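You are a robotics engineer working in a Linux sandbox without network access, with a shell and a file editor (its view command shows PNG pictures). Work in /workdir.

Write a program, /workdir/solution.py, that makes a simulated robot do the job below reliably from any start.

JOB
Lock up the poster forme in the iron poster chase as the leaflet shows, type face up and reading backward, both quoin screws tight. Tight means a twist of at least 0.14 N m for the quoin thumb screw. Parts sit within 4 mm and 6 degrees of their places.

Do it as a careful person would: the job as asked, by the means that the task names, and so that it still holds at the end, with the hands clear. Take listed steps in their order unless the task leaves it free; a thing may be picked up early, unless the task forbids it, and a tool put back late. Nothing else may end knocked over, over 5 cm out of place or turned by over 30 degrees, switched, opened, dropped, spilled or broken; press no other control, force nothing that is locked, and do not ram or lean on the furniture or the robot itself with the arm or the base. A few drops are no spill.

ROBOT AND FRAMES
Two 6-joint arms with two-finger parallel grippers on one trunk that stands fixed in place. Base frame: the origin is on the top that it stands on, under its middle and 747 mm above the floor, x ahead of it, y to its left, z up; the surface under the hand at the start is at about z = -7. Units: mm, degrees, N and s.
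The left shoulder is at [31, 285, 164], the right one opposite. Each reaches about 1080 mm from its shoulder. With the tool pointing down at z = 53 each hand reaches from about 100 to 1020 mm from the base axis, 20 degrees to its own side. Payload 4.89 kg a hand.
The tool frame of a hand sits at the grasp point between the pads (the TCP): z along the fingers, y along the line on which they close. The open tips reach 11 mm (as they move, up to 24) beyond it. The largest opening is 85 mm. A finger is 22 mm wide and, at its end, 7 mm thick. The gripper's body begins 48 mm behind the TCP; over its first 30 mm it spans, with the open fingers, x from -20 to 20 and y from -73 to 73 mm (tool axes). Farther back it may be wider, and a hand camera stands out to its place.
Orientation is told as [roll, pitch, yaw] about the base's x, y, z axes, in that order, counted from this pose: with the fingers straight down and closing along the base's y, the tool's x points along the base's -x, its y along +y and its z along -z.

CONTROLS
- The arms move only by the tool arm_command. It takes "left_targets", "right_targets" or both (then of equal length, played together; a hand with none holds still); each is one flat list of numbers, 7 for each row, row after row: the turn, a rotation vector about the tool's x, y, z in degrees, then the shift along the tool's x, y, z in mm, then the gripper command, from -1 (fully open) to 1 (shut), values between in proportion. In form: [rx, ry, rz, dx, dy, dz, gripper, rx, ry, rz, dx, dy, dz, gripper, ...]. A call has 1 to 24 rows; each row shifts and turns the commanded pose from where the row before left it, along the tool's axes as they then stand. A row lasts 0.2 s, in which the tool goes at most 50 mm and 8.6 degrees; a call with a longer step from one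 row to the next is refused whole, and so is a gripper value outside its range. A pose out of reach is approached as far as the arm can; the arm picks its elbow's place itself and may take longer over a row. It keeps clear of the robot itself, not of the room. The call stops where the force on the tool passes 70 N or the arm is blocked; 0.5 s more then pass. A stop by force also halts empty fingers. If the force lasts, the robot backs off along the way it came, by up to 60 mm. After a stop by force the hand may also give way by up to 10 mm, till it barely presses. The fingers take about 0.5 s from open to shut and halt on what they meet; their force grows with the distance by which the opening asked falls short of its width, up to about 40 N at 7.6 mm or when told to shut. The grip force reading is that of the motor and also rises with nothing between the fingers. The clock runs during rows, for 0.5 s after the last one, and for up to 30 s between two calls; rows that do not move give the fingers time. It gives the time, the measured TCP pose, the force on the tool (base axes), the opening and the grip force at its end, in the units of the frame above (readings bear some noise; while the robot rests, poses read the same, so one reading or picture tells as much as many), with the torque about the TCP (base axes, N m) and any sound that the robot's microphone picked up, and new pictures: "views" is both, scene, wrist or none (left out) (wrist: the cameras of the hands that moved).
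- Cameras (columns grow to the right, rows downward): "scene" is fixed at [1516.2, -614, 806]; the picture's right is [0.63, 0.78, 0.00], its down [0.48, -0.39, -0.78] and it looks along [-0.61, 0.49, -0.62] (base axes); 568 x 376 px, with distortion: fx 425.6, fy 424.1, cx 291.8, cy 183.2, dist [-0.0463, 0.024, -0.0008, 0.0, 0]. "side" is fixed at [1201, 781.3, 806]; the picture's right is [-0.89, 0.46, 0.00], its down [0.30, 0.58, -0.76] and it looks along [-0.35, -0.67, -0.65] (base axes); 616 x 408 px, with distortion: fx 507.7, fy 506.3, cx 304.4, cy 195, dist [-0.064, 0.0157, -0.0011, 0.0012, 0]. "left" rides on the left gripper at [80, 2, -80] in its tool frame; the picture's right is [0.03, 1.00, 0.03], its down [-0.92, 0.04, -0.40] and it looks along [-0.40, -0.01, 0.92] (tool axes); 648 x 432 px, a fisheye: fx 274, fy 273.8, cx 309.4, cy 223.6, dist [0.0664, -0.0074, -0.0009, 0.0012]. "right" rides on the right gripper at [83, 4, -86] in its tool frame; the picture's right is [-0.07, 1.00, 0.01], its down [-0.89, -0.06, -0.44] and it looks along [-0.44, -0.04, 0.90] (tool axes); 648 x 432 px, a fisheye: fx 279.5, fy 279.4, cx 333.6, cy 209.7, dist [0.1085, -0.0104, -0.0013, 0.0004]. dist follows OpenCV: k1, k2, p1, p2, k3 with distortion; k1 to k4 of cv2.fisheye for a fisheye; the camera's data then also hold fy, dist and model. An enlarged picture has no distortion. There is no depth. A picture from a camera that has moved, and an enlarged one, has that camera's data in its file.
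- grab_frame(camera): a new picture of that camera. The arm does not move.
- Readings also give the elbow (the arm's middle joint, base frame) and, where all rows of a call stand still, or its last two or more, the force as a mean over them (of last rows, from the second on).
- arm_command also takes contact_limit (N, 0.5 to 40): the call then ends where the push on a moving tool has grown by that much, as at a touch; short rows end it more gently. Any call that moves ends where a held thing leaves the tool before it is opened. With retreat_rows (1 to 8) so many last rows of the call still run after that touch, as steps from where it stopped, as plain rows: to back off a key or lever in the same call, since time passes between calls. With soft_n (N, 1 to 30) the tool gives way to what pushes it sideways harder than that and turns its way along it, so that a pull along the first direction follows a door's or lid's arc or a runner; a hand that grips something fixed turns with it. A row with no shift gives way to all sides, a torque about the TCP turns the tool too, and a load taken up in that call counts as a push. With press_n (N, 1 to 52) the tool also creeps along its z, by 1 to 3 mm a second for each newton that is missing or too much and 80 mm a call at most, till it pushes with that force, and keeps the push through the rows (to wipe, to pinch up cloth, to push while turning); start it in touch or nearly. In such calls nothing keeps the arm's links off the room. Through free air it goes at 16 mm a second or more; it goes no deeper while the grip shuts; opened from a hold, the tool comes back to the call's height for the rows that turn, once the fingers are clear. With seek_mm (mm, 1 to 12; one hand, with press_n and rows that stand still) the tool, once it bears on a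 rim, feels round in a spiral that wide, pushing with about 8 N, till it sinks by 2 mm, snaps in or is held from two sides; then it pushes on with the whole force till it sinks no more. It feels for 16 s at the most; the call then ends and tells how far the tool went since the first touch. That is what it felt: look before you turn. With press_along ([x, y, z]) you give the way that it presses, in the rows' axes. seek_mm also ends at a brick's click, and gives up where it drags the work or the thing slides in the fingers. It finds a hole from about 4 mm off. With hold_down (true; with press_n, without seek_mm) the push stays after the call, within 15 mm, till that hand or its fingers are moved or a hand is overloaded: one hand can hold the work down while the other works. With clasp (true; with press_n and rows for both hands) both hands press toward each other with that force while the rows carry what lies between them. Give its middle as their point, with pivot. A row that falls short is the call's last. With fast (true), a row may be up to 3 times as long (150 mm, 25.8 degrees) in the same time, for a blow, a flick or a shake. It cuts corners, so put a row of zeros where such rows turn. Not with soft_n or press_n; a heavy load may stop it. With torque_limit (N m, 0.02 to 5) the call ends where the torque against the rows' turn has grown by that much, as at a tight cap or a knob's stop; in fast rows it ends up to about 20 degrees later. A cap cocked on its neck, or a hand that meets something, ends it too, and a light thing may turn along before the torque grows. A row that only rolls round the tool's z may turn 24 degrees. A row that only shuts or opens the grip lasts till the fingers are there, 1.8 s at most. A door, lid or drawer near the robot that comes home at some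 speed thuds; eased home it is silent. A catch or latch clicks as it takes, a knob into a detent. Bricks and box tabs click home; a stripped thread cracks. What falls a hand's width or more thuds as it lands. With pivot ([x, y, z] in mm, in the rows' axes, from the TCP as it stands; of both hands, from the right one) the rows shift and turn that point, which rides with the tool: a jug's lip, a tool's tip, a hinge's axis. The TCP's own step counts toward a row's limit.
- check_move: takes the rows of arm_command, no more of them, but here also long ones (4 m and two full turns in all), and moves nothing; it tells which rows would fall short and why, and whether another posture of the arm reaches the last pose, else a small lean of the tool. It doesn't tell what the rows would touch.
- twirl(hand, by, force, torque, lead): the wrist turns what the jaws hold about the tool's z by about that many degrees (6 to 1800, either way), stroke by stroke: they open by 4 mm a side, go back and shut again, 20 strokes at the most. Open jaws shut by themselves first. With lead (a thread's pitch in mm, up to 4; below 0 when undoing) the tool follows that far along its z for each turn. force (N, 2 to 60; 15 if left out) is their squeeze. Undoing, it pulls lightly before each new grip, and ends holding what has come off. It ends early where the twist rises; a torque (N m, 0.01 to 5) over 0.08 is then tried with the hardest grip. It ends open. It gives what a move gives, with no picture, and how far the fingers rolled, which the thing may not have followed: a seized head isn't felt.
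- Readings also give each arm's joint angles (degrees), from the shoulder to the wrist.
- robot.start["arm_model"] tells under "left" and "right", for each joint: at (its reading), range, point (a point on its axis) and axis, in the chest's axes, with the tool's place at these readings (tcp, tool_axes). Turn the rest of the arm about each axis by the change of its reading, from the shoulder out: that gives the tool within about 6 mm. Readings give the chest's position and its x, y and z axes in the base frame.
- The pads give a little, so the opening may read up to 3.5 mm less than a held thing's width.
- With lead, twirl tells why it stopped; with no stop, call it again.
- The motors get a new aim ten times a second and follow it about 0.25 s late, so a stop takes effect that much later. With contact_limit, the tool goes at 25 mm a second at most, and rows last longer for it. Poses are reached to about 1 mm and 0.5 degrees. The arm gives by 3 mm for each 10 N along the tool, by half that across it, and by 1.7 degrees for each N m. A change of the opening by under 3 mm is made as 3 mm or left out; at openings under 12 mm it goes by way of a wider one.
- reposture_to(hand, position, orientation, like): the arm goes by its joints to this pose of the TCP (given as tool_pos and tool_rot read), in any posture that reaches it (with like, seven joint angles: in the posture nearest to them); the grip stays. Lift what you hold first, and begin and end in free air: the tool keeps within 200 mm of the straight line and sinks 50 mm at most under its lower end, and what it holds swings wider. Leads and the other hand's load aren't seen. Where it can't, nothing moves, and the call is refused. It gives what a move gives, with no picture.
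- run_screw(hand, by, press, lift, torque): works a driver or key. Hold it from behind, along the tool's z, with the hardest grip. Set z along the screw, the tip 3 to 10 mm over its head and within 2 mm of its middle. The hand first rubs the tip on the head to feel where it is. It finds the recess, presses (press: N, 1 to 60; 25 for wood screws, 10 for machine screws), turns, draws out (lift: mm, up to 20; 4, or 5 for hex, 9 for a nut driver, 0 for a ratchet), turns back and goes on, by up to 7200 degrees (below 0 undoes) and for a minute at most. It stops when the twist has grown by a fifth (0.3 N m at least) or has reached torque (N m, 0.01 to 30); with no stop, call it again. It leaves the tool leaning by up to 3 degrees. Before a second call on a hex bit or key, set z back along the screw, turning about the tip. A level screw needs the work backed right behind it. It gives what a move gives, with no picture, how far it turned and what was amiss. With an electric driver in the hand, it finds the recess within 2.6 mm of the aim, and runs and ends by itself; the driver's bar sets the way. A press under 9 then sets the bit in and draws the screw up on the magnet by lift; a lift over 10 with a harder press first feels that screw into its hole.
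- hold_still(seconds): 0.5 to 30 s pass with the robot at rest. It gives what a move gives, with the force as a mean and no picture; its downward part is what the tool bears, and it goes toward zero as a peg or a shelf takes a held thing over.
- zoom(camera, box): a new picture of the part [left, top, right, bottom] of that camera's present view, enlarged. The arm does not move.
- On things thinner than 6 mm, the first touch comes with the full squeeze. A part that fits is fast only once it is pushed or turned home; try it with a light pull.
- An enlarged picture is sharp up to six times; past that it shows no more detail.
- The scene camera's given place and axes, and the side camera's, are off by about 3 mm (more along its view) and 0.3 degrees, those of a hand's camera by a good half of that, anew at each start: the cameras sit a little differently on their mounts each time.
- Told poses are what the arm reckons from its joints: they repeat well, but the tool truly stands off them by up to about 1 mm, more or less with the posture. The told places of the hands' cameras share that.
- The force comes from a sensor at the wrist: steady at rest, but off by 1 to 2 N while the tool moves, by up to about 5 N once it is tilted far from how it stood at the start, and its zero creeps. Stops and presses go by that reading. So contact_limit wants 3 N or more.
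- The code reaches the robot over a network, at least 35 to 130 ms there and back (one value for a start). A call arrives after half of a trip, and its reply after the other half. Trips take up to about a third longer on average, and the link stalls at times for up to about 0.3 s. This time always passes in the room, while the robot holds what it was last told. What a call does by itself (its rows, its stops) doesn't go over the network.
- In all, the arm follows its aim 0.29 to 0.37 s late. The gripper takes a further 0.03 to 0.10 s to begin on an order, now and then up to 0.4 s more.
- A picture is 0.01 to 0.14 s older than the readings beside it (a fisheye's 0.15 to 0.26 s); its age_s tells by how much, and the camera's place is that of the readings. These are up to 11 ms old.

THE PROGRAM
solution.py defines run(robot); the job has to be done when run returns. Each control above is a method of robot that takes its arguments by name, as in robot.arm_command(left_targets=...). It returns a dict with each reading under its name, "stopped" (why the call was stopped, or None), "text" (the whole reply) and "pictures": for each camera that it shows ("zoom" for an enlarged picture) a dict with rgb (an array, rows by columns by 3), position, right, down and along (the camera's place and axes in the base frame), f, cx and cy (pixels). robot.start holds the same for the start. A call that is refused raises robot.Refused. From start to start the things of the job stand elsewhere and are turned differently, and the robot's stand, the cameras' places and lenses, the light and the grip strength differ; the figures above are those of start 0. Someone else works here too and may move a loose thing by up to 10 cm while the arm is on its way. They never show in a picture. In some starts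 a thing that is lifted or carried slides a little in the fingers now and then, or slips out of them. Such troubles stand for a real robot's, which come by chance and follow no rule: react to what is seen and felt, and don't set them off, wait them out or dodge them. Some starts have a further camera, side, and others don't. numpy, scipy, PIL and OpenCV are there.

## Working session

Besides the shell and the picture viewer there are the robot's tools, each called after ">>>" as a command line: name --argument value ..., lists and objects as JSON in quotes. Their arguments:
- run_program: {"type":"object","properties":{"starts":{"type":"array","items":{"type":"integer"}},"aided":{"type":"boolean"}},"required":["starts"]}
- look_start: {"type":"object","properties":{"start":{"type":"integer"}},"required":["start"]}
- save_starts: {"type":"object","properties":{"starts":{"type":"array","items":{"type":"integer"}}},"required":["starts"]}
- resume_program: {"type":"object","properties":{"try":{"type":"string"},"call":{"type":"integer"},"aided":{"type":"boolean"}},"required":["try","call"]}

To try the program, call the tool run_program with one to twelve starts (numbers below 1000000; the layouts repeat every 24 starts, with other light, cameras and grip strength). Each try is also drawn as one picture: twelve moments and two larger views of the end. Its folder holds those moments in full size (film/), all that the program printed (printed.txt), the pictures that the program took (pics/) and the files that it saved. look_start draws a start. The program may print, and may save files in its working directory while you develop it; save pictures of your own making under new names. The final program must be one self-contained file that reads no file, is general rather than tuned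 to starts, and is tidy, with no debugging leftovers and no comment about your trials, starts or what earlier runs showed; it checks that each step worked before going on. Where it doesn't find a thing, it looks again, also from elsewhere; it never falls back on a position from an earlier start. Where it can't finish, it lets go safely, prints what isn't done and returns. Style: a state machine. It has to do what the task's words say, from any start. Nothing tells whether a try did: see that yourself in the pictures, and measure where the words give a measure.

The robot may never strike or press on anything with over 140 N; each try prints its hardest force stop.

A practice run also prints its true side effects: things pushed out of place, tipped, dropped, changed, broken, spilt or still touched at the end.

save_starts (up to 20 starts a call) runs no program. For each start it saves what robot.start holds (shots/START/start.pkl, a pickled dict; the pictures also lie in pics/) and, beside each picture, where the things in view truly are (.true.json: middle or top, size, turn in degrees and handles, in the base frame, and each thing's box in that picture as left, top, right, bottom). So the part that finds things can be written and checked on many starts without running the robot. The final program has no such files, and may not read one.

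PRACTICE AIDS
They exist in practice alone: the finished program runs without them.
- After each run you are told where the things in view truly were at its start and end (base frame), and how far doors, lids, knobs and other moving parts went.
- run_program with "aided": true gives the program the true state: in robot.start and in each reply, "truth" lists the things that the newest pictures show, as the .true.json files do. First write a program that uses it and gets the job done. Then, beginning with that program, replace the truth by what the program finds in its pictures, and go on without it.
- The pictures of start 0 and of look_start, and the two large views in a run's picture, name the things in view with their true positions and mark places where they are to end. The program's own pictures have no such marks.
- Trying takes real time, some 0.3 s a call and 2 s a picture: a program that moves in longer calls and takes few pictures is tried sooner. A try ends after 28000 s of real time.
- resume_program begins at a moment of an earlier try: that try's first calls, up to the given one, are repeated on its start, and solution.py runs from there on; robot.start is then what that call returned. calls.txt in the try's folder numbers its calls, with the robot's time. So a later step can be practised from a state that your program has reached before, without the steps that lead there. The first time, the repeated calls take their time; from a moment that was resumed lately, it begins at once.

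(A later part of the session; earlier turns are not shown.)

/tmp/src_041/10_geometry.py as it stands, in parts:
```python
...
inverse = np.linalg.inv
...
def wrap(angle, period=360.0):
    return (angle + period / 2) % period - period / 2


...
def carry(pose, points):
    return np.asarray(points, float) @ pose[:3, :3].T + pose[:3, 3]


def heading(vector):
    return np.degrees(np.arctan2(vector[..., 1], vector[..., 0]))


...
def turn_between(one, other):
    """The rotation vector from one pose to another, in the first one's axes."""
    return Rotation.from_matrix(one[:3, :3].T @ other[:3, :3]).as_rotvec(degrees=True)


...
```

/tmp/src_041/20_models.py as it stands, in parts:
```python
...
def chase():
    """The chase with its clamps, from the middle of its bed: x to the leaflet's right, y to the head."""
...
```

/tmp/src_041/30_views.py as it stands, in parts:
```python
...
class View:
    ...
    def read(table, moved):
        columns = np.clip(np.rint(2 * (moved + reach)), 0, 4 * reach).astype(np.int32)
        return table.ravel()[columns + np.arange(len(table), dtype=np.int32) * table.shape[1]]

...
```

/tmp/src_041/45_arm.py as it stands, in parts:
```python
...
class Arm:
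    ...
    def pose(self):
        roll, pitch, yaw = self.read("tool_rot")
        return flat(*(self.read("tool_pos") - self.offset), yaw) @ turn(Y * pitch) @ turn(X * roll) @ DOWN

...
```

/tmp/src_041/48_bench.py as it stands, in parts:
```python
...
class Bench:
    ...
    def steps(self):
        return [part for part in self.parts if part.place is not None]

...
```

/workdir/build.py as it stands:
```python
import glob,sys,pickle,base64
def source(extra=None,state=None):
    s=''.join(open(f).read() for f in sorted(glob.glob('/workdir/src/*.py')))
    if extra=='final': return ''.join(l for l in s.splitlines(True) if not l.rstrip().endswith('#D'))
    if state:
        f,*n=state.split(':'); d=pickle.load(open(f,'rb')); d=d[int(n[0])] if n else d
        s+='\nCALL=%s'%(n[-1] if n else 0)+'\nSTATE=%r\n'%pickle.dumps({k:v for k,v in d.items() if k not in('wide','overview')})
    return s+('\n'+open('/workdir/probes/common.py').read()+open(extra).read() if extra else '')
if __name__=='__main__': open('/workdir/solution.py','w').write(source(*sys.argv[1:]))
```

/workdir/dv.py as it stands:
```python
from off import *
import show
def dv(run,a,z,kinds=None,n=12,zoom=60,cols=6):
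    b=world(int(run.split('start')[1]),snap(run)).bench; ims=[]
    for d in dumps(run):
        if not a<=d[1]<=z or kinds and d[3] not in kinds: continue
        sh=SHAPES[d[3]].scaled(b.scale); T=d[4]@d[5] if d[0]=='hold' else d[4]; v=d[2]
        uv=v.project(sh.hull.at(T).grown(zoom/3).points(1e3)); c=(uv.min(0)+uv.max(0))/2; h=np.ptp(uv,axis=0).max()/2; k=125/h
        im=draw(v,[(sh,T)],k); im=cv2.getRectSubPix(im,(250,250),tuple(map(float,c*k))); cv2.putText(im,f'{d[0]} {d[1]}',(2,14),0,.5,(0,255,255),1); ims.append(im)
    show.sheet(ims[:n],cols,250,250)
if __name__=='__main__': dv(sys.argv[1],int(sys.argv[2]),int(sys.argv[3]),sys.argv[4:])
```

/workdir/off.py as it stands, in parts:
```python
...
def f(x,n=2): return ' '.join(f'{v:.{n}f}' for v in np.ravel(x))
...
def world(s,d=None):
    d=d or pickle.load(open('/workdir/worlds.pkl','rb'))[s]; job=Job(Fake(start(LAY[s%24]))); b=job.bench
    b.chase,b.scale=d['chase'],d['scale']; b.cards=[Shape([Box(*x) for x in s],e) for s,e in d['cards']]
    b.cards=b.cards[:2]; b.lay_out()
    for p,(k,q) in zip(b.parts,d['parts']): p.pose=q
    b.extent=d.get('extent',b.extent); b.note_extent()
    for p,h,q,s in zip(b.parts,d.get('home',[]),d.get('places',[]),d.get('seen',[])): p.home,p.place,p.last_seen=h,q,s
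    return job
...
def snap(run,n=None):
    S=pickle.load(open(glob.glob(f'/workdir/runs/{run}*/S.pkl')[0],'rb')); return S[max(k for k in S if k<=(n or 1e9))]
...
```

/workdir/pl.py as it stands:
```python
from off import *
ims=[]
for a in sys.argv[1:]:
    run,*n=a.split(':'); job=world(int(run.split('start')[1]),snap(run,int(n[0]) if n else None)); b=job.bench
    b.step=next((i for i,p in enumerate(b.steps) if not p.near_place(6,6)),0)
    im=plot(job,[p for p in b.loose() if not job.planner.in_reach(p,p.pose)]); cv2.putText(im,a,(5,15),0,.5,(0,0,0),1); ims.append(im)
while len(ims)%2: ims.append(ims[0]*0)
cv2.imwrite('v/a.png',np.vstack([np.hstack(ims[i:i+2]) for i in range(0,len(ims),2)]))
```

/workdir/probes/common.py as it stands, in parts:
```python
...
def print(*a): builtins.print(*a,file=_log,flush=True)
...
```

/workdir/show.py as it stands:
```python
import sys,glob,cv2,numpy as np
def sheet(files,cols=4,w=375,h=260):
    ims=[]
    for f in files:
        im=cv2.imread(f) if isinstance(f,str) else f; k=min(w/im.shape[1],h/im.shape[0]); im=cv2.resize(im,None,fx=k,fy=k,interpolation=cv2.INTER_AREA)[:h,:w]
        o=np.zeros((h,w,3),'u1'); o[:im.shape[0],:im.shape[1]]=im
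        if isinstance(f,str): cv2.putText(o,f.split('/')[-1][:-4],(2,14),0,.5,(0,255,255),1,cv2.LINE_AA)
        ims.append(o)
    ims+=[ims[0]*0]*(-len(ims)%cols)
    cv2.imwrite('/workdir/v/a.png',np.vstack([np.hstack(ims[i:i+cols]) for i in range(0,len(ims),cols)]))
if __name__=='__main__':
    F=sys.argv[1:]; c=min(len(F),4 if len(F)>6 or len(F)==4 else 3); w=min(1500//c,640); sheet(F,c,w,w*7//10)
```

```bash
cd /workdir && export OMP_NUM_THREADS=1 OPENBLAS_NUM_THREADS=1; R(){ echo "=== $1"; awk -v a=$2 -v z=$3 '/^\[/{n=substr($1,2)+0} n>=a&&n<=z' runs/$1/log.txt | cut -c1-110; }; head -8 runs/042_start232/log.txt; R 042_start232 300 367; grep -n "PUSH [EL]" runs/042_start233/log.txt | head -3; n=$(grep -n "PUSH E" runs/042_start233/log.txt | head -1 | cut -d: -f1); sed -n "$((n-12)),$((n+28))p" runs/042_start233/log.txt; R 042_start237 740 930; python pl.py 042_start232:368
```

```text
[0] GET_BEARINGS None t 0.0
chase 0.78 0.90 0.89 0.86
card 0.837 0.940 0.0 0.0 244.6 317.9 -11.5
card 0.849 0.936 0.0 0.0 -259.8 158.3 -11.5
[8] MEASURE_CHASE None t 5.2
bed right 9.6 [ 0.6 -0.7  1.3] 6.4
bed left 8.8 [-0.1  0.1  0.5] 6.4
calibrated 0.95 0.956 [array([ 0. , -0.5,  0. ]), array([-0. ,  0.4, -0.8])]
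=== 042_start232
[312] PUSH R t 544.7
  pushed True open 0 17.9 17.3 F 1.3 -0.8 1.2
  see R 0.83 moved -0.2 0.4 0.5 at 0.7 0.2
[321] PLAN P t 559.2
  P right 24 0 in
  see P -0.49 moved -4.3 2.9 5.6 at -285.9 -99.3
Setback: the letter P is not where it was.
[324] RECOVER P t 563.9
[325] SEARCH P t 565.8
  see L 0.80 moved -0.2 -1.0 0.1 at -147.7 -141.7
  lead 0.85 0.72 0.13
  see S 0.85 moved -0.0 0.2 0.0 at -219.0 -11.5
  found 756 -331 -2 -178 1.00
[331] PLAN P t 575.0
  P right 24 0 in
  see P 0.76 moved 1.0 0.2 0.2 at -343.0 -37.6
  grip 47.8 47.5 66.1 err -0.3 0.2 0.8 F 0.2 -0.4 1.6 lean 0
  hold -0.3 0.3 -0.4 r 0.3 0.8 0.3 0.87 0.76 0.77
  hold -0.1 -0.1 -0.0 r 0.1 0.1 0.1 0.86 0.78 0.78
  lowered 0.6 off -0.3 -0.1 0.6 F 0.1 0.4 1.9
  slid -2.1 -15.8 1.3 F 0.1 2.3 0.1
  see P 0.82 moved 0.6 0.7 0.2 at -1.4 -16.5
[357] PUSH P t 614.4
  pushed True open 0 18.5 17.6 F 1.3 -1.0 1.0
  see P 0.70 moved 0.0 1.0 -0.6 at -0.4 0.0
163:[471] PUSH E t 757.7
175:[504] PUSH L t 801.6
178:[515] PUSH L t 817.9
[436] RAKE None t 697.7
  hold -0.2 -0.1 0.4 r -0.0 -1.1 -0.1 0.89 0.81 0.82 0.76 0.81
  lowered -0.5 off -0.9 0.6 -0.5 F 1.1 -0.3 -0.5
[448] PLAN E t 723.9
  E right 33 0 in
  see E 0.64 moved -0.0 0.7 -0.1 at -261.8 -21.2
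  grip 52.8 52.7 51.4 err -0.4 0.1 0.4 F 0.5 -0.4 1.2 lean 0
  hold -0.3 -0.7 -0.1 r 0.5 1.4 0.3 0.53 0.38 0.39
  hold 0.1 -1.3 -0.4 r -0.7 -1.0 -0.4 0.76 0.68 0.68
  lowered 0.8 off 0.7 0.9 0.8 F 0.5 -0.6 0.8
  slid 2.1 -15.5 1.6 F 0.5 0.7 0.2
  see E 0.67 moved 0.3 0.3 -0.1 at 2.4 -15.7
[471] PUSH E t 757.7
  pushed False open 0 17.8 18.9 F 4.4 -0.4 -0.1
  see E 0.81 moved 1.5 -0.2 -0.0 at 2.2 -1.5
[480] PLAN L t 771.0
  L right 18 0 in
  see L 0.67 moved -1.1 -4.2 -0.1 at -172.0 100.7
  grip 52.8 52.7 53.3 err -0.3 -0.6 -0.9 F 0.0 -0.2 1.4 lean 0
  hold 0.4 0.3 -0.0 r -0.0 1.6 0.5 0.59 0.51 0.51
  hold -0.1 -0.2 -0.2 r 0.6 -1.3 0.4 0.56 0.48 0.48
  lowered 0.8 off 1.1 -0.9 0.8 F 0.0 -0.4 0.6
  slid 2.0 -16.8 1.5 F -0.2 0.9 0.3
  see L 0.65 moved 3.3 0.6 0.4 at 2.7 -20.1
[504] PUSH L t 801.6
  pushed False open 0 27.7 29.8 F 1.4 -0.6 3.1
  see L 0.80 moved 3.0 0.5 -0.5 at 3.2 -3.0
[515] PUSH L t 817.9
  pushed True open 0 5.3 3.9 F 0.5 1.3 -0.2
  see L 0.85 moved -2.1 4.2 0.1 at 4.2 -0.9
[525] PUSH L t 832.4
  pushed True open 0 6.2 3.7 F 0.4 0.9 -0.3
  see L 0.83 moved 0.2 4.3 -0.1 at 4.3 -1.1
[536] PUSH L t 845.2
  pushed True open 0 6.3 4.8 F 0.0 1.2 -0.4
  see L 0.82 moved -0.1 4.2 0.0 at 4.2 -0.9
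[547] PUSH L t 858.5
  pushed True open 0 6.2 4.3 F 0.3 1.3 -0.3
  see L 0.81 moved -0.0 4.2 -0.0 at 4.2 -0.8
[556] PUSH L t 870.2
  pushed True open 0 6.2 3.7 F 0.0 1.1 -0.5
=== 042_start237
[745] RAKE None t 1308.8
  hold -1.2 -0.2 1.5 r 0.1 -1.3 -0.0 0.96 0.88 0.88 0.69 0.82
  see beech stick 0.80 moved 0.6 0.5 0.1 at -165.1 -127.6
  swept beech stick left side stick 13 48 err -0.8 -0.9 -0.8 to 970 -142 86
[757] SEARCH beech stick t 1335.7
  see L 0.71 moved 0.2 -0.0 0.3 at -152.4 -96.3
  lead 0.91 0.77 1.16
  see S 0.91 moved 0.1 -0.1 -0.1 at -173.4 -119.6
  found 967 -142 -4 -93 1.00
[765] RAKE None t 1353.9
  hold 0.7 0.0 1.1 r 0.0 -3.6 -0.2 0.95 0.89 0.89 0.69 0.77
Setback: the left arm has no room where it is to go.
[769] RECOVER None t 1368.0
  hold -0.3 -0.2 0.5 r -0.1 0.3 -0.2 0.98 0.90 0.90 0.48 0.55
  lowered -8.1 off 1.8 -1.1 -7.9 F -0.1 -0.1 2.3
[780] RAKE E t 1384.4
  side stick left 365 78 stage
  see side stick 0.78 moved -0.7 -0.2 0.1 at -23.8 -151.4
  grip 14.8 14.7 35.8 err 0.3 0.2 0.0 F 0.0 0.2 2.1 lean 0
  hold -1.7 -0.0 1.7 r 0.0 -0.2 -0.1 0.86 0.87 0.86 0.63 0.77
  hold 0.6 -0.3 -0.3 r 0.2 -1.0 -0.2 0.81 0.72 0.65 0.62 0.61
  lowered 2.8 off 0.2 0.3 2.8 F 0.5 0.1 0.4
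[802] RAKE E t 1435.9
  side stick right -158 0 rake
  see side stick 0.83 moved -0.2 -0.1 -0.1 at 26.5 55.1
  grip 14.8 14.7 35.4 err 0.0 -0.3 0.3 F -1.3 -0.7 0.1 lean 0
  hold 0.2 -0.2 0.2 r 0.0 -0.0 0.0 0.93 0.86 0.86 0.66 0.75
[813] RAKE None t 1474.0
  hold -0.2 0.0 -0.2 r -0.0 -0.0 0.0 0.97 0.90 0.90 0.62 0.82
  see beech stick 0.57 moved -0.4 0.1 0.1 at -204.7 -124.5
  swept beech stick right side stick 21 64 err -0.3 -1.0 0.0 to 941 -133 -121
[825] SEARCH beech stick t 1492.0
  see L 0.72 moved -0.1 0.7 0.3 at -151.7 -96.3
  see A 0.81 moved -0.5 -0.5 -0.3 at -153.9 23.3
  lead 0.81 0.70 1.28
  see S 0.81 moved 0.1 0.7 -0.4 at -172.7 -119.7
  found 939 -133 -4 -120 1.00
[831] RAKE None t 1500.0
  hold 0.2 0.1 -0.1 r 0.0 0.1 -0.2 0.95 0.87 0.87 0.59 0.71
  lowered 0.6 off 0.5 -0.1 0.6 F -0.9 -0.9 1.0
[841] RAKE E t 1515.9
[841] PLAN E t 1515.9
  E right 76 9 in
  see E 0.70 moved 0.6 1.1 -0.0 at -273.4 85.7
  grip 46.1 46.1 33.4 err -0.0 -0.5 0.2 F -1.2 -0.7 1.0 lean 0
  hold 0.3 0.1 -0.4 r -0.1 0.9 -0.0 0.79 0.71 0.71
  hold -0.5 -0.5 0.9 r -0.0 0.1 -0.0 0.69 0.58 0.58
  lowered 0.2 off 0.2 0.2 0.2 F -0.7 -0.6 0.8
  slid 1.0 -15.8 1.1 F -1.2 0.2 0.4
  see E 0.70 moved -0.3 -0.3 -0.0 at 0.7 -15.5
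[865] PUSH E t 1558.7
  pushed False open 0 23.0 25.2 F 2.1 -1.5 0.7
  see E 0.67 moved 1.6 3.3 -8.7 at 4.0 -1.7
[876] PLAN E t 1576.4
[876] LOOSEN E t 1576.4
Setback: the letter E is hard to take where it lies.
[876] RECOVER E t 1576.4
[876] SEARCH E t 1576.4
  see L 0.88 moved 0.8 -0.5 -0.7 at -152.2 -97.1
  see A 0.85 moved 0.7 0.4 0.1 at -153.5 22.6
  lead 0.82 0.71 1.39
  see S 0.82 moved 0.9 -0.4 0.6 at -173.2 -120.6
  found 807 10 7 83 1.00
[882] PLAN E t 1586.1
[882] LOOSEN E t 1586.1
  dragged 7.8 7.5 -0.4 F -0.7 -0.9 6.5
Setback: the letter E is hard to take where it lies.
[890] RECOVER E t 1615.6
[890] SEARCH E t 1615.6
  see L 0.87 moved -0.2 0.3 0.1 at -151.9 -96.9
  see A 0.91 moved -0.0 0.1 -0.2 at -153.4 22.6
  lead 0.87 0.74 1.51
  see S 0.87 moved -0.3 0.2 -0.1 at -173.0 -120.3
  found 815 18 7 84 1.00
[896] PLAN E t 1624.3
[896] LOOSEN E t 1624.3
  dragged -0.7 11.5 -0.3 F -0.1 -1.8 6.8
Setback: the letter E is hard to take where it lies.
[904] RECOVER E t 1651.7
[904] SEARCH E t 1651.7
  see L 0.92 moved 0.4 -0.1 0.1 at -152.0 -97.3
  see A 0.90 moved 0.0 -0.0 -0.2 at -153.4 22.6
  lead 0.88 0.71 1.68
  see S 0.88 moved 0.3 -0.1 -0.6 at -173.1 -120.6
  found 814 30 7 83 1.00
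[910] PLAN E t 1661.0
  E right 398 6 stage
  see E 0.76 moved 0.7 -0.5 0.1 at 22.1 -10.6
  grip 30.9 30.7 33.4 err 0.4 -0.4 -0.2 F 0.1 -0.3 0.8 lean 0
  hold -0.4 -0.4 0.2 r -0.0 0.4 0.1 0.79 0.70 0.71
  hold 0.4 -0.1 -0.5 r 0.1 0.2 -0.1 0.78 0.70 0.70
  lowered 0.7 off -0.8 0.2 0.7 F -0.5 -0.1 0.9
```

View /workdir/v/a.png

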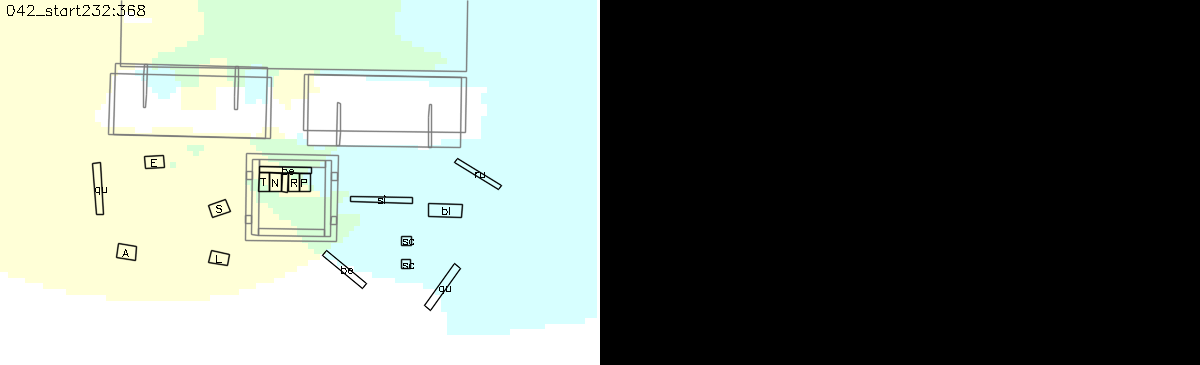

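```bash
cd /workdir && export OMP_NUM_THREADS=1 OPENBLAS_NUM_THREADS=1; head -9 runs/042_start233/log.txt; grep -A2 "slid\|pushed" runs/042_start233/log.txt | grep "slid\|pushed\|see" | head -28; cat > t.py <<'E'
from off import *
for run,n in (('042_start232',368),('042_start233',600),('042_start237',865)):
    job=world(int(run[9:]),snap(run,n)); b=job.bench
    print(run,f([*b.chase[:3,3],heading(b.chase[:,0]),b.scale],3))
    for p in b.steps[:9]: print(' ',p.kind,f(carry(inverse(p.place),p.pose[:3,3])[:2],1),f(wrap(turn_between(p.place,p.pose)[2],180),1),'| place',f(p.place[:2,3],1),'seen',f(p.pose[:2,3],1))
E
python t.py; python dv.py 042_start233 470 540
```

```text
[0] GET_BEARINGS None t 0.0
chase 0.85 0.86 0.88 0.65
card 0.812 0.979 0.0 0.0 -237.8 138.0 -12.6
card 0.811 0.986 0.0 0.0 237.4 321.9 -12.6
[8] MEASURE_CHASE None t 4.3
bed right 3.9 [0.6 0.3 0.9] 3.2
bed left 2.7 [-0.2  0.4  0.8] 3.2
calibrated 0.94 1.057 [array([ 0.4, -1. ,  0. ]), array([-0.4,  1. , -1.2])]
card 0.815 0.990 -0.1 1.1 -240.4 141.4 -12.7
  slid 1.7 -15.3 0.6 F 0.6 0.6 -0.4
  see beech stick 0.73 moved 1.6 0.5 -0.2 at 2.2 -16.9
  pushed True open 50 19.0 19.4 F 1.4 -0.1 -0.7
  see beech stick 0.87 moved -1.2 -2.1 0.2 at 0.1 1.2
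  slid 2.3 -16.0 1.8 F 0.0 0.8 -0.4
  see T 0.79 moved -0.4 0.2 0.2 at 2.5 -15.6
  pushed True open 0 17.6 18.8 F 0.0 0.0 0.1
  see T 0.79 moved -2.9 0.6 -0.3 at 3.2 2.9
  pushed True open 0 5.2 3.8 F 0.3 1.7 -0.2
  see T 0.80 moved 2.2 -0.0 -0.0 at -0.0 0.7
  slid 1.7 -15.8 0.8 F 0.2 0.8 -0.2
  see N 0.75 moved -0.7 0.4 -0.3 at 2.0 -15.1
  pushed True open 0 17.1 16.9 F 0.9 0.1 -0.7
  see N 0.72 moved -2.4 0.8 -0.7 at 2.8 2.4
  pushed True open 0 4.9 2.9 F 0.6 1.0 -0.3
  see N 0.81 moved 2.3 -0.4 0.8 at -0.3 0.1
  slid 3.0 -15.8 1.0 F 0.5 0.5 1.2
  see I 0.55 moved 2.3 0.2 -0.6 at 3.3 -18.1
  pushed True open 0 20.3 21.1 F 1.1 0.0 -0.6
  see I 0.74 moved 1.4 -0.8 1.4 at 2.6 -1.4
  slid 1.2 -16.2 1.3 F 0.6 0.6 1.1
  see R 0.62 moved 2.1 0.5 -0.6 at 1.8 -18.3
  pushed True open 0 20.4 21.2 F 1.4 -0.2 -0.4
  see R 0.78 moved 1.5 -0.1 0.8 at 1.7 -1.5
  slid 1.5 -16.4 1.7 F 0.1 0.2 0.5
  see P 0.60 moved 0.1 0.8 -0.3 at 2.3 -16.5
  pushed False open 32 18.6 18.9 F 5.2 -1.0 -0.5
  see P 0.71 moved 1.4 -0.2 0.6 at 2.1 -1.4
042_start232 764.452 -21.672 9.603 89.088 0.956
  beech stick 0.2 -0.9 0.1 | place 691.4 -38.8 seen 692.3 -38.6
  T -0.3 -0.4 -0.5 | place 722.7 -92.9 seen 723.1 -93.2
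  N -0.3 -0.4 -0.9 | place 723.2 -63.0 seen 723.6 -63.3
  I -0.6 -1.7 -0.2 | place 723.5 -39.0 seen 725.2 -39.7
  R 0.7 0.2 -0.1 | place 723.9 -16.1 seen 723.7 -15.4
  P -0.4 0.0 -0.5 | place 724.4 13.2 seen 724.4 12.7
  rule 501.8 59.1 -30.8 | place 753.3 -39.8 seen 702.2 462.9
  E -288.4 106.1 -85.4 | place 782.2 -91.8 seen 671.5 -378.4
  L -147.7 -141.7 80.4 | place 782.7 -60.3 seen 922.0 -210.3
042_start233 743.633 -118.252 3.903 89.493 1.057
  beech stick 0.1 1.2 0.1 | place 663.0 -137.8 seen 661.9 -137.7
  T -0.0 0.7 -0.1 | place 698.0 -197.3 seen 697.3 -197.3
  N -0.3 0.1 -0.1 | place 698.3 -164.3 seen 698.2 -164.7
  I 2.6 -1.4 0.5 | place 698.5 -137.8 seen 700.0 -135.2
  R 1.7 -1.5 0.1 | place 698.8 -112.4 seen 700.3 -110.7
  P 2.1 -1.4 0.4 | place 699.0 -80.1 seen 700.5 -78.0
  rule 0.7 -1.5 -0.1 | place 731.4 -138.4 seen 732.9 -137.7
  E 2.2 -1.5 0.1 | place 763.7 -195.6 seen 765.2 -193.4
  L 4.1 -1.0 0.0 | place 764.1 -160.9 seen 765.1 -156.8
042_start237 784.686 73.663 7.303 92.093 0.922
  beech stick -0.3 -0.4 -0.0 | place 715.2 53.5 seen 715.6 53.2
  T 0.8 0.2 0.7 | place 748.1 2.9 seen 747.9 3.7
  N 0.0 -0.0 -1.2 | place 747.0 31.7 seen 747.0 31.8
  I -1.2 0.1 0.1 | place 746.2 54.9 seen 746.1 53.7
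  R -0.4 0.3 0.0 | place 745.4 77.0 seen 745.0 76.6
  P -1.1 0.1 -0.3 | place 744.3 105.2 seen 744.3 104.1
  rule 0.3 -0.8 0.2 | place 774.8 55.6 seen 775.6 55.9
  E 0.7 -15.5 0.2 | place 805.3 7.1 seen 820.8 8.3
  L -151.7 -96.3 47.8 | place 804.2 37.3 seen 906.0 -110.7
```

View /workdir/v/a.png

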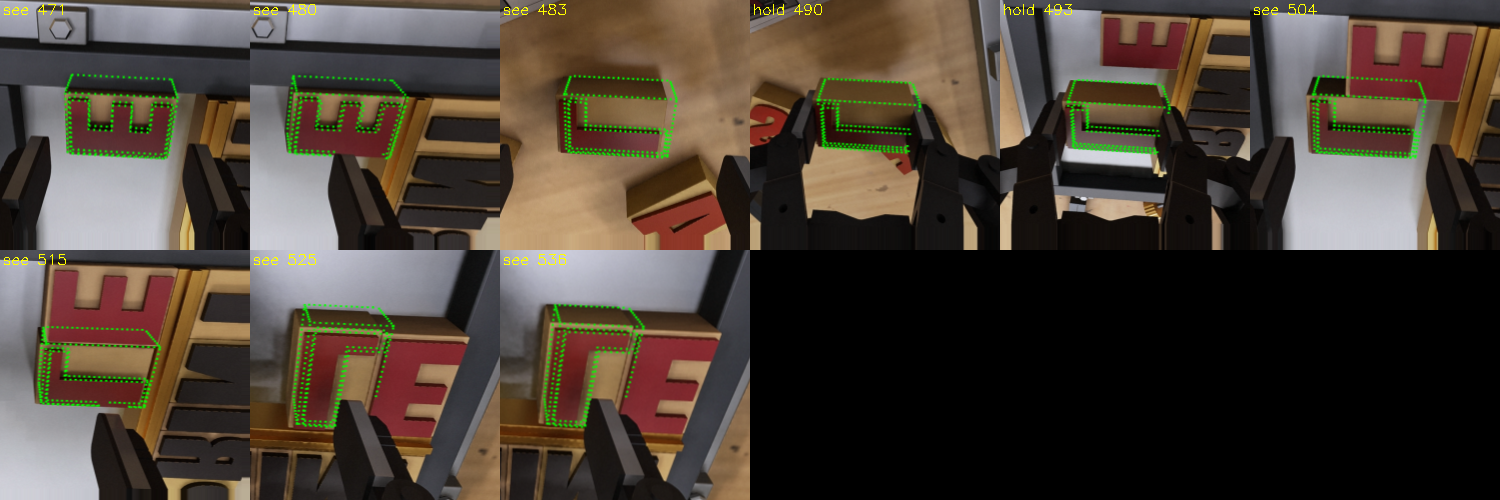

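```bash
cd /workdir && cat src/30_views.py src/34_fixtures.py src/45_arm.py; sed -n '/def get_bearings/,/def measure_chase/p' src/80_job.py
```

```text
# ----------------------------------------------------------------------------
# Pictures, and fitting the edges of a shape to them
# ----------------------------------------------------------------------------
class View:
    """A picture with its camera; `screens` are boxes that stand in the way."""

    def __init__(self, picture, screens=()):
        self.picture = picture
        self.rgb = picture["rgb"].astype(np.float32)
        self.size = np.array(self.rgb.shape[1::-1])
        self.told = np.eye(4)
        self.told[:3] = np.column_stack([picture[key] for key in ("right", "down", "along", "position")])
        self.pose = self.told
        self.arm, self.tool = None, None
        self.screens = list(screens)

    @property
    def eye(self):
        return self.pose[:3, 3]

    def project(self, points):
        lens = self.picture
        x, y, z = np.moveaxis((points - self.eye) @ self.pose[:3, :3], -1, 0)
        if lens.get("model") == "fisheye":
            radius = np.hypot(x, y) + 1e-9
            angle = np.arctan2(radius, z)
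            stretch = angle * np.polyval([*lens["dist"][3::-1], 1], angle ** 2) / radius
            x, y = x * stretch, y * stretch
        else:
            x, y = x / np.maximum(z, 1e-3), y / np.maximum(z, 1e-3)
            if "dist" in lens:
                k1, k2, p1, p2 = lens["dist"][:4]
                square = np.minimum(x * x + y * y, 2)
                stretch = 1 + k1 * square + k2 * square ** 2
                x, y = (x * stretch + 2 * p1 * x * y + p2 * (square + 2 * x * x),
                        y * stretch + 2 * p2 * x * y + p1 * (square + 2 * y * y))
        return np.stack([lens["cx"] + lens["f"] * x, lens["cy"] + lens.get("fy", lens["f"]) * y], -1)

    def frames(self, points, border=3):
        pixels = self.project(points)
        return ((pixels > border) & (pixels < self.size - 1 - border)).all(-1)

    def sees(self, points, screens=()):
        seen = self.frames(points)
        for box in (*self.screens, *screens):
            seen &= ~box.hides(self.eye, points)
        return seen

    def colours(self, pixels):
        grid = np.clip(pixels, -1e4, 1e4).astype(np.float32).reshape(len(pixels), -1, 2)
        found = cv2.remap(self.rgb, grid, None, cv2.INTER_LINEAR, borderMode=cv2.BORDER_REPLICATE)
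        return found.reshape(*pixels.shape[:-1], 3)


def edge_profiles(view, pixels, normals, reach):
    """How much of a sharp edge there is at each half pixel along each normal, from 0 to 1."""
    steps = np.arange(-2 * reach - 2, 2 * reach + 3) / 2
    lines = pixels[:, None] + normals[:, None] * steps[:, None]
    along = normals[:, None, ::-1] * [1, -1]
    colour = np.log(sum(view.colours(lines + k * along) for k in (-1, 0, 1)) / 3 + 40)
    change = colour[:, 4:] - colour[:, :-4]
    strength = norm(change - 0.8 * cv2.blur(change, (21, 1)))
    peak = cv2.dilate(strength, np.ones((1, 5), np.uint8)) + 1e-6
    return (strength / peak) ** 2 * peak ** 2 / (peak ** 2 + 0.08 ** 2) * (strength < 1.3 * norm(change))


def align(views, trace, tangents, spans, spreads=(), coarse=1.0):
    """Find the numbers for which the points `trace(numbers)` lie on the edges of the views.

    The first numbers are searched within their `spans`; further ones are only
    refined, from `coarse` pixels off, and held back by their `spreads`.
    Returns the numbers and each point's support.
    """
    scales = np.array([*spans, *spreads], float)
    numbers = np.zeros(len(scales))

    def pixels_at(values):
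        return [view.project(points) for view, points in zip(views, trace(values))]

    pixels = pixels_at(numbers)
    normals = [unit(view.project(points + 0.1 * along) - here)[:, ::-1] * [1, -1]
               for view, points, along, here in zip(views, trace(numbers), tangents, pixels)]
    slopes = np.column_stack([
        ((np.vstack(pixels_at(step)) - np.vstack(pixels)) * np.vstack(normals)).sum(1) / step.sum()
        for step in np.diag(scales / 100)])
    travel = np.abs(slopes[:, :len(spans)]) * spans
    reach = int(min(travel.sum(1).max(), 90) + 6 + 2 * coarse)
    profiles = np.vstack([edge_profiles(view, here, normal, reach)
                          for view, here, normal in zip(views, pixels, normals) if len(here)])
    offsets = np.arange(-2 * reach, 2 * reach + 1) / 2

    def read(table, moved):
        columns = np.clip(np.rint(2 * (moved + reach)), 0, 4 * reach).astype(np.int32)
        return table.ravel()[columns + np.arange(len(table), dtype=np.int32) * table.shape[1]]

    if len(spans):
        counts = np.clip(np.ceil(travel.max(0) / 1.5), 1, 10).astype(int)
        coarse = max(coarse, 0.5 * (travel.max(0) / counts).max())
        trials = lattice(*[np.linspace(-s, s, 2 * n + 1) for s, n in zip(spans, counts)])
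        trials = trials.reshape(-1, len(spans)).astype(np.float32)
        widened = cv2.dilate(profiles, np.ones((1, 2 * int(1.5 * coarse) + 1), np.uint8))
        widened = cv2.GaussianBlur(widened, (0, 1), coarse)
        some = slice(None, None, max(1, len(profiles) // 150))
        moved = trials @ slopes[some, :len(spans)].T.astype(np.float32)
        numbers[:len(spans)] = trials[read(widened[some], moved).sum(1).argmax()]
    for blur in np.geomspace(coarse, 0.7, 14):
        pull = profiles * np.exp(-0.5 * ((offsets - (slopes @ numbers)[:, None]) / blur) ** 2)
        mass = pull.sum(1) + 1e-9
        weighted = slopes.T * (mass / (mass + 1))
        numbers = np.linalg.solve(weighted @ slopes + np.diag(1 / scales ** 2), weighted @ (pull @ offsets / mass))
    return numbers, read(cv2.dilate(profiles, np.ones((1, 3), np.uint8)), slopes @ numbers)


# ----------------------------------------------------------------------------
# Finding the chase and the standing cards
# ----------------------------------------------------------------------------
SCALES = np.arange(0.88, 1.13, 0.03)


def find_chase(view, low, high, z, step):
    """The pose, scale and support of the chase in one view; its white label tells which wall is the head."""
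    def best_fit(guesses):
        spans = dict(x=1.7 * step, y=1.7 * step, rz=step, scale=0.02)
        fits = [(scale, *fit([view], CHASE.scaled(scale), pose, spans)) for pose, scale in guesses]
        scale, pose, growth, support = max(fits, key=last, default=(1.0, np.eye(4), 1.0, 0.0))
        return pose, scale * growth, support

    chart = Chart([view], low, high, step)
    guesses = [(pose, scale) for scale in SCALES for pose in chart.search(CHASE.scaled(scale), z, 2, 180)]
    found, size, _ = best_fit(guesses)
    labels = [size * (Box.standing(40, 8, LOW, LOW).points(2) + Y * (depth + WALL) / 2) for depth in INSIDE[::-1]]
    ways = [found @ turn(Z * spin) for spin in range(0, 360, 90)]
    whiteness = [view.colours(view.project(carry(way, label))).mean() for way, label in zip(ways, 2 * labels)]
    heads = [way for way, white in zip(ways, whiteness) if white > sorted(whiteness)[-2] + 35]
    return best_fit(itertools.product(heads, SCALES))


def calibrate(views, pose, scale, offsets):
    """Fit the chase, at the height that was felt, and the hands' cameras to each other.

    Returns the pose, the scale and the support, and for each arm its camera's
    correction and how far its told poses lie off.
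    """
    arms = list(dict.fromkeys(view.arm for view in views))
    lenses = {view.arm: shift(carry(inverse(view.tool), view.eye)) for view in views}
    pose, growth, _ = fit(views, CHASE.scaled(scale), pose, dict(x=6, y=6, rz=1, scale=0.05))
    state = pose, scale * growth, {arm: (np.eye(4), offsets[arm]) for arm in arms}

    def changed(numbers):
        hands = {arm: (lenses[arm] @ shift(own[:3]) @ turn(own[3:6]) @ inverse(lenses[arm]) @ state[2][arm][0],
                       state[2][arm][1] + [*own[6:], 0]) for arm, own in zip(arms, numbers[4:].reshape(-1, 8))}
        return state[0] @ flat(*numbers[:2], 0, numbers[2]), state[1] * (1 + numbers[3]), hands

    def trace(numbers):
        moved, size, hands = changed(numbers)
        return [carry(view.tool @ inverse(view.tool @ hands[view.arm][0]) @ shift(hands[view.arm][1]) @ moved,
                      size * CHASE.points[mask]) for view, mask in zip(views, seen)]

    shape = CHASE.scaled(state[1]).at(pose)
    seen = [view.sees(shape.points, [box.grown(-0.5) for box in shape.solids]) for view in views]
    spreads = [5, 5, 1, 0.05] + [0.5, 0.5, 0.8, 0.1, 0.1, 0.1, 0.2, 0.2] * len(arms)
    for coarse in (6, 3, 1.5, 1):
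        numbers, support = align(views, trace, [shape.tangents[mask] for mask in seen], [], spreads, coarse)
        state = changed(numbers)
    return state[0], state[1], support.mean(), state[2]


def find_cards(views, chase_pose, z, exact=()):
    """The standing cards behind the chase's head, as placed shapes; the exact views have the last word."""
    region = Box.between([-520, 80, -100], [520, 460, 100]).at(chase_pose)
    corners = region.grown(240).points(1e4)
    chart, cards = Chart(views, corners.min(0), corners.max(0), 8), []

    def refined(pose, scale, play, witnesses=views):
        spans = dict(x=play, y=1.5 * play, rz=play / 6, scale=0.012)
        pose, growth, support = fit(witnesses, CARD.scaled(scale), pose, spans, [one.solids[0] for one in cards])
        return pose, scale * growth, support

    def judged(pose, scale):
        """The cameras disagree a little, so each view bears the card out by itself."""
        pose, scale, _ = refined(pose, scale, 3)
        screens, spans = [one.solids[0] for one in cards], dict(x=2, y=2, z=2, rz=0.3)
        return pose, scale, np.mean([fit([view], CARD.scaled(scale), pose, spans, screens)[2] for view in views])

    while len(cards) < 2:
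        feet = [CHASE.solids[-1].at(chase_pose), *(one.solids[1] for one in cards)]
        feet = [foot.grown([-15, -15, 3]) for foot in feet]
        allowed = (region.distance(chart.points(z)) < 0) & chart.outside([foot.grown(30) for foot in feet])
        tries = [refined(pose, scale, 10) for scale in np.arange(0.9, 1.11, 0.025)
                 for pose in chart.search(CARD.scaled(scale), z, 6, allowed=allowed)
                 if not any(CARD.solids[1].grown([-25, -25, 0]).at(pose).meets(foot) for foot in feet)]
        tries = [judged(*refined(pose, scale, 4)[:2]) for pose, scale, _ in sorted(tries, key=last)[-10:]]
        pose, scale, support = max(tries, key=last, default=(None, None, 0.0))
        if support < 0.48:
            break
        was=pose#D
        for play in (6, 4, 2) if exact else ():
            pose, scale, _ = refined(pose, scale, play, exact)
        print('card',f([support,scale],3),f((pose-was)[:2,3]),f(carry(inverse(chase_pose),pose[:3,3])))#D
        cards.append(CARD.scaled(scale).at(pose))
    return cards


# ----------------------------------------------------------------------------
# One arm of the robot
# ----------------------------------------------------------------------------
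class Setback(Exception):
    """A step did not work; the weight tells how much of the job's patience that uses up."""

    def __init__(self, message, weight=1.0):
        super().__init__(message)
        self.weight = weight


class Arm:
    def __init__(self, robot, name, readings):
        self.robot, self.name, self.readings = robot, name, readings
        self.linkage = Linkage(1 if name == "left" else -1)
        self.asked = WIDE
        self.held, self.hold, self.gripped = None, None, 0.0
        self.correction, self.offset = np.eye(4), np.zeros(3)
        self.lens = View(robot.start["pictures"][name])
        self.mount = inverse(self.pose) @ self.lens.told

    def read(self, what):
        return np.array(self.readings[f"{self.name}_{what}"], float)

    @property
    def pose(self):
        roll, pitch, yaw = self.read("tool_rot")
        return flat(*(self.read("tool_pos") - self.offset), yaw) @ turn(Y * pitch) @ turn(X * roll) @ DOWN

    @property
    def posture(self):
        return self.linkage.postures(self.pose)[0]

    @property
    def opening(self):
        return float(self.read("opening"))

    @property
    def force(self):
        return self.read("contact_force")

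    @property
    def load(self):
        return self.held.boxes(self.hold) if self.held else []

    def balls(self, posture):
        upper, lower = self.linkage.body(posture[None])
        load = [np.insert(box.points(30), 3, 0, 1) for box in self.load]
        hand = placed_balls(self.linkage.poses(posture), np.vstack([hand_balls(WIDE), *load]))
        return np.hstack([upper[:, ::2], lower[:, ::2], hand])[0]

    def call(self, control, **arguments):
        try:
            reply = getattr(self.robot, control)(**arguments)
        except self.robot.Refused as refusal:
            raise Setback(f"{control} was refused: {refusal}") from None
        self.readings.update(reply)
        return reply

    def play(self, poses, **options):
        """Send the tool through the poses, one for each row. Returns why it was stopped, if it was."""
        rows = [[*turn_between(one, other), *(inverse(one) @ other)[:3, 3], 1 - 2 * self.asked / WIDE]
                for one, other in zip([self.pose, *poses], poses)]
        for index in range(0, len(rows), 24):
            targets = {f"{self.name}_targets": np.ravel(rows[index:index + 24]).tolist()}
            stopped = self.call("arm_command", **targets, **options)["stopped"]
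            if self.held and self.opening < self.gripped - 3.5:
                part, self.held = self.held, None
                part.pose = self.pose @ self.hold
                part.forget()
                raise Setback(f"the {part.name} has slipped out of the jaws")
            if stopped and "blocked" in stopped:
                raise Setback(f"the {self.name} arm was blocked", 5)
            if stopped:
                return stopped
        return None

    def straight(self, goal, stride=12.0, **options):
        start = self.pose
        way, spin = goal[:3, 3] - start[:3, 3], turn_between(start, goal)
        count = int(max(norm(way) / stride, norm(spin) / min(stride, 7))) + 1
        shares = np.arange(1, count + 1) / count
        return self.play([shift(share * way) @ start @ turn(share * spin) for share in shares], **options)

    def slide(self, way, stride=12.0, **options):
        return self.straight(shift(way) @ self.pose, stride, **options)

    def feel(self, way, force=3.0, stride=2.5):
        """Move gently; tells whether the tool met something."""
        return bool(self.slide(way, stride, contact_limit=force))

    def feel_to(self, goal, force=3.0, stride=2.5):
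        """Move gently to where a pose is; tells whether the tool was held up on the way."""
        self.feel((goal - self.pose)[:3, 3], force, stride)
        return norm((goal - self.pose)[:3, 3]) > 3

    def settle(self, goal, tolerance=0.4):
        for _ in range(3):
            if norm(goal[:3, 3] - self.pose[:3, 3]) < tolerance and norm(turn_between(self.pose, goal)) < 0.4:
                break
            if self.straight(goal):
                raise Setback(f"the {self.name} hand was held up")

    def travel(self, postures):
        poses = self.linkage.poses(postures)
        costs = [max(norm(other[:3, 3] - one[:3, 3]) / 42, norm(turn_between(one, other)) / 7.5, 1e-6)
                 for one, other in zip(poses, poses[1:])]
        progress = np.cumsum([0, *costs])
        pace = np.cumsum([0.5, *np.ones(int(progress[-1])), 0.5])
        rows = np.column_stack([np.interp(pace / pace[-1] * progress[-1], progress, column) for column in postures.T])
        return self.play(self.linkage.poses(rows))

    def grip(self, opening):
        self.asked = float(np.clip(opening, 0, WIDE))
        self.play([self.pose] * 2)

    def view(self, picture):
        view = View(picture, self.screens())
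        view.arm, view.tool = self, shift(self.offset) @ self.pose
        self.correct(view)
        return view

    def correct(self, view):
        view.pose = shift(-self.offset) @ view.tool @ self.correction @ inverse(view.tool) @ view.told

    def screens(self):
        """The parts of the gripper that stand in its camera's view."""
        opening = max(self.opening, 0)
        links = [Box.between([-21, side * (opening / 2 - 1), tip_reach(opening) - 34], [21, side * 78, -110])
                 for side in (-1, 1)]
        boxes = [*(box.grown(1.5) for box in fingers(opening)), *links, Box.between([-36, -50, -48], [36, 50, -150])]
        return [box.at(self.pose) for box in boxes]


    def get_bearings(self):
        """Find the chase and the cards from afar, with the hands raised."""
        bench, rig = self.bench, self.rig
        for arm in rig.arms:
            arm.slide(Z * max(430 - arm.pose[2, 3], 30), 40)
        afar = [View(rig.arms[0].call("grab_frame", camera=name)["pictures"][name]) for name in rig.fixed]
        self.wide += [*afar, *(rig.look_around(arm) for arm in rig.arms)]
        sights = [find_chase(view, (100, -800), (1200, 800), 7, 5) for view in self.wide[-2 - len(afar):]]
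        bench.chase, bench.scale, support = max(sights, key=last)
        print('chase',f([s[2] for s in sights],2))#D
        if support < 0.7:
            raise Setback("the chase is not in sight")
        bench.cards = find_cards(self.wide, bench.chase, bench.top)
        if len(bench.cards) < 2 and self.spent[bench.step] < 2:
            raise Setback("a card may be out of sight")
        return State.MEASURE_CHASE

    def feel_bed(self, arm):
        """The height of the chase's bed by this arm's readings, or None if it can't get there."""
        spots = lattice((-55, -20, 20, 55), (-50, -10, 30), range(0, 360, 30)).reshape(-1, 3)
        poses = self.bench.chase @ flats(*spots.T[:2], tip_reach(0), spots[:, 2]) @ DOWN
        space = self.rig.space(arm)
        rooms = np.min([space.arm_room(arm.linkage.postures(shift(Z * z) @ poses), 0) for z in (-5, 45)], 0)
        if rooms.max() < 4:
            return None
        effort = norm((arm.linkage.postures(poses) - arm.posture) * EFFORT)
        arm.asked = 0.0
        self.rig.go(arm, shift(Z * 45) @ poses[np.argmax(np.minimum(rooms, 25) - effort / 100)])
        arm.slide(Z * -20)
        if not arm.feel(Z * -50, 3):
            raise Setback("the chase's bed was not felt")
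        arm.slide(Z * 3)
        arm.feel(Z * -8, 3, 0.7)
        height = arm.pose[2, 3] - tip_reach(0)
        print('bed',arm.name,round(height,2),arm.force,round(self.bench.chase[2,3],1))#D
        arm.slide(Z * 50)
        arm.asked = WIDE
        return height

    def measure_chase(self):
```

```bash
cd /workdir && cat > t_cal.py <<'E'
import glob,re,numpy as np,sys
for g in sorted(sum((glob.glob(f'runs/{a}*') for a in sys.argv[1:]),[])):
    L=open(g+'/log.txt').read().split('\n'); A=[];M=[]
    for a,b in zip(L,L[1:]):
        if a.startswith('  pushed') and re.match(r'  see [A-Z] ',b): A.append(list(map(float,b.split()[-2:])))
        if a.startswith('  slid') and re.match(r'  see [A-Z] ',b): M.append(float(b.split()[2]))
    A=np.array(A[:11])
    if len(A): print(g[5:],'mean %5.1f %5.1f'%tuple(np.median(A,0)),'rms %.1f %.1f'%tuple(np.percentile(np.abs(A),75,axis=0)),'score %.2f'%np.median(M),'False',sum(l.startswith('  pushed False') for l in L))
E
python t_cal.py 036 041 042
```

```text
036_start193 mean   0.7   0.3 rms 0.8 0.4 score 0.78 False 6
036_start194 mean   0.8   0.6 rms 1.0 0.7 score 0.75 False 6
036_start199 mean   0.9   0.1 rms 1.1 0.3 score 0.77 False 6
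036_start200 mean   0.9   0.3 rms 1.5 0.4 score 0.75 False 6
036_start203 mean   0.7   0.2 rms 0.8 0.5 score 0.68 False 5
036_start204 mean   0.4  -0.2 rms 1.3 0.6 score 0.75 False 5
036_start205 mean   1.2  -0.2 rms 1.4 0.4 score 0.80 False 4
036_start206 mean   0.4   0.5 rms 0.7 0.5 score 0.74 False 8
036_start208 mean   0.3  -0.5 rms 1.0 0.8 score 0.77 False 7
036_start209 mean   0.9   0.5 rms 1.3 0.6 score 0.72 False 6
036_start212 mean   0.8   0.2 rms 1.1 0.6 score 0.71 False 8
036_start213 mean  -0.3  -0.1 rms 1.0 0.3 score 0.73 False 3
041_start216 mean   0.9   0.2 rms 1.1 0.4 score 0.75 False 4
041_start217 mean   0.3  -0.1 rms 0.6 0.2 score 0.75 False 5
041_start218 mean   1.0   0.4 rms 1.4 0.5 score 0.77 False 3
041_start219 mean   0.8   0.2 rms 1.0 0.4 score 0.72 False 4
041_start220 mean   0.3   0.4 rms 0.8 0.6 score 0.70 False 1
041_start221 mean   0.1   0.1 rms 1.1 0.4 score 0.76 False 4
041_start222 mean   0.7   0.0 rms 1.3 0.2 score 0.73 False 6
041_start223 mean   1.1   0.2 rms 1.2 0.3 score 0.77 False 3
041_start224 mean   0.9  -0.2 rms 1.2 0.5 score 0.74 False 6
041_start225 mean   0.8   0.1 rms 0.8 0.2 score 0.77 False 4
041_start226 mean   0.9   0.3 rms 1.3 0.4 score 0.65 False 5
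041_start227 mean   1.1   0.1 rms 1.7 0.3 score 0.67 False 6
042_start228 mean   0.1   0.3 rms 1.0 0.5 score 0.74 False 8
042_start229 mean   1.0   0.2 rms 1.8 0.5 score 0.79 False 6
042_start230 mean   1.0   0.6 rms 1.3 0.8 score 0.71 False 44
042_start232 mean  -0.3  -0.2 rms 0.7 0.4 score 0.79 False 0
042_start233 mean   2.6  -1.1 rms 3.2 1.9 score 0.65 False 4
042_start234 mean   1.1   0.4 rms 1.3 0.8 score 0.78 False 5
042_start236 mean   0.8   0.2 rms 1.1 0.6 score 0.76 False 9
042_start237 mean   0.8   0.0 rms 4.3 1.7 score 0.71 False 7
042_start238 mean   1.1  -0.4 rms 1.2 1.4 score 0.79 False 5
042_start239 mean   0.6   0.3 rms 0.8 0.3 score 0.79 False 7
042_start244 mean   0.6   0.2 rms 1.1 0.6 score 0.74 False 6
042_start247 mean   0.9   0.5 rms 1.2 0.6 score 0.80 False 6
```

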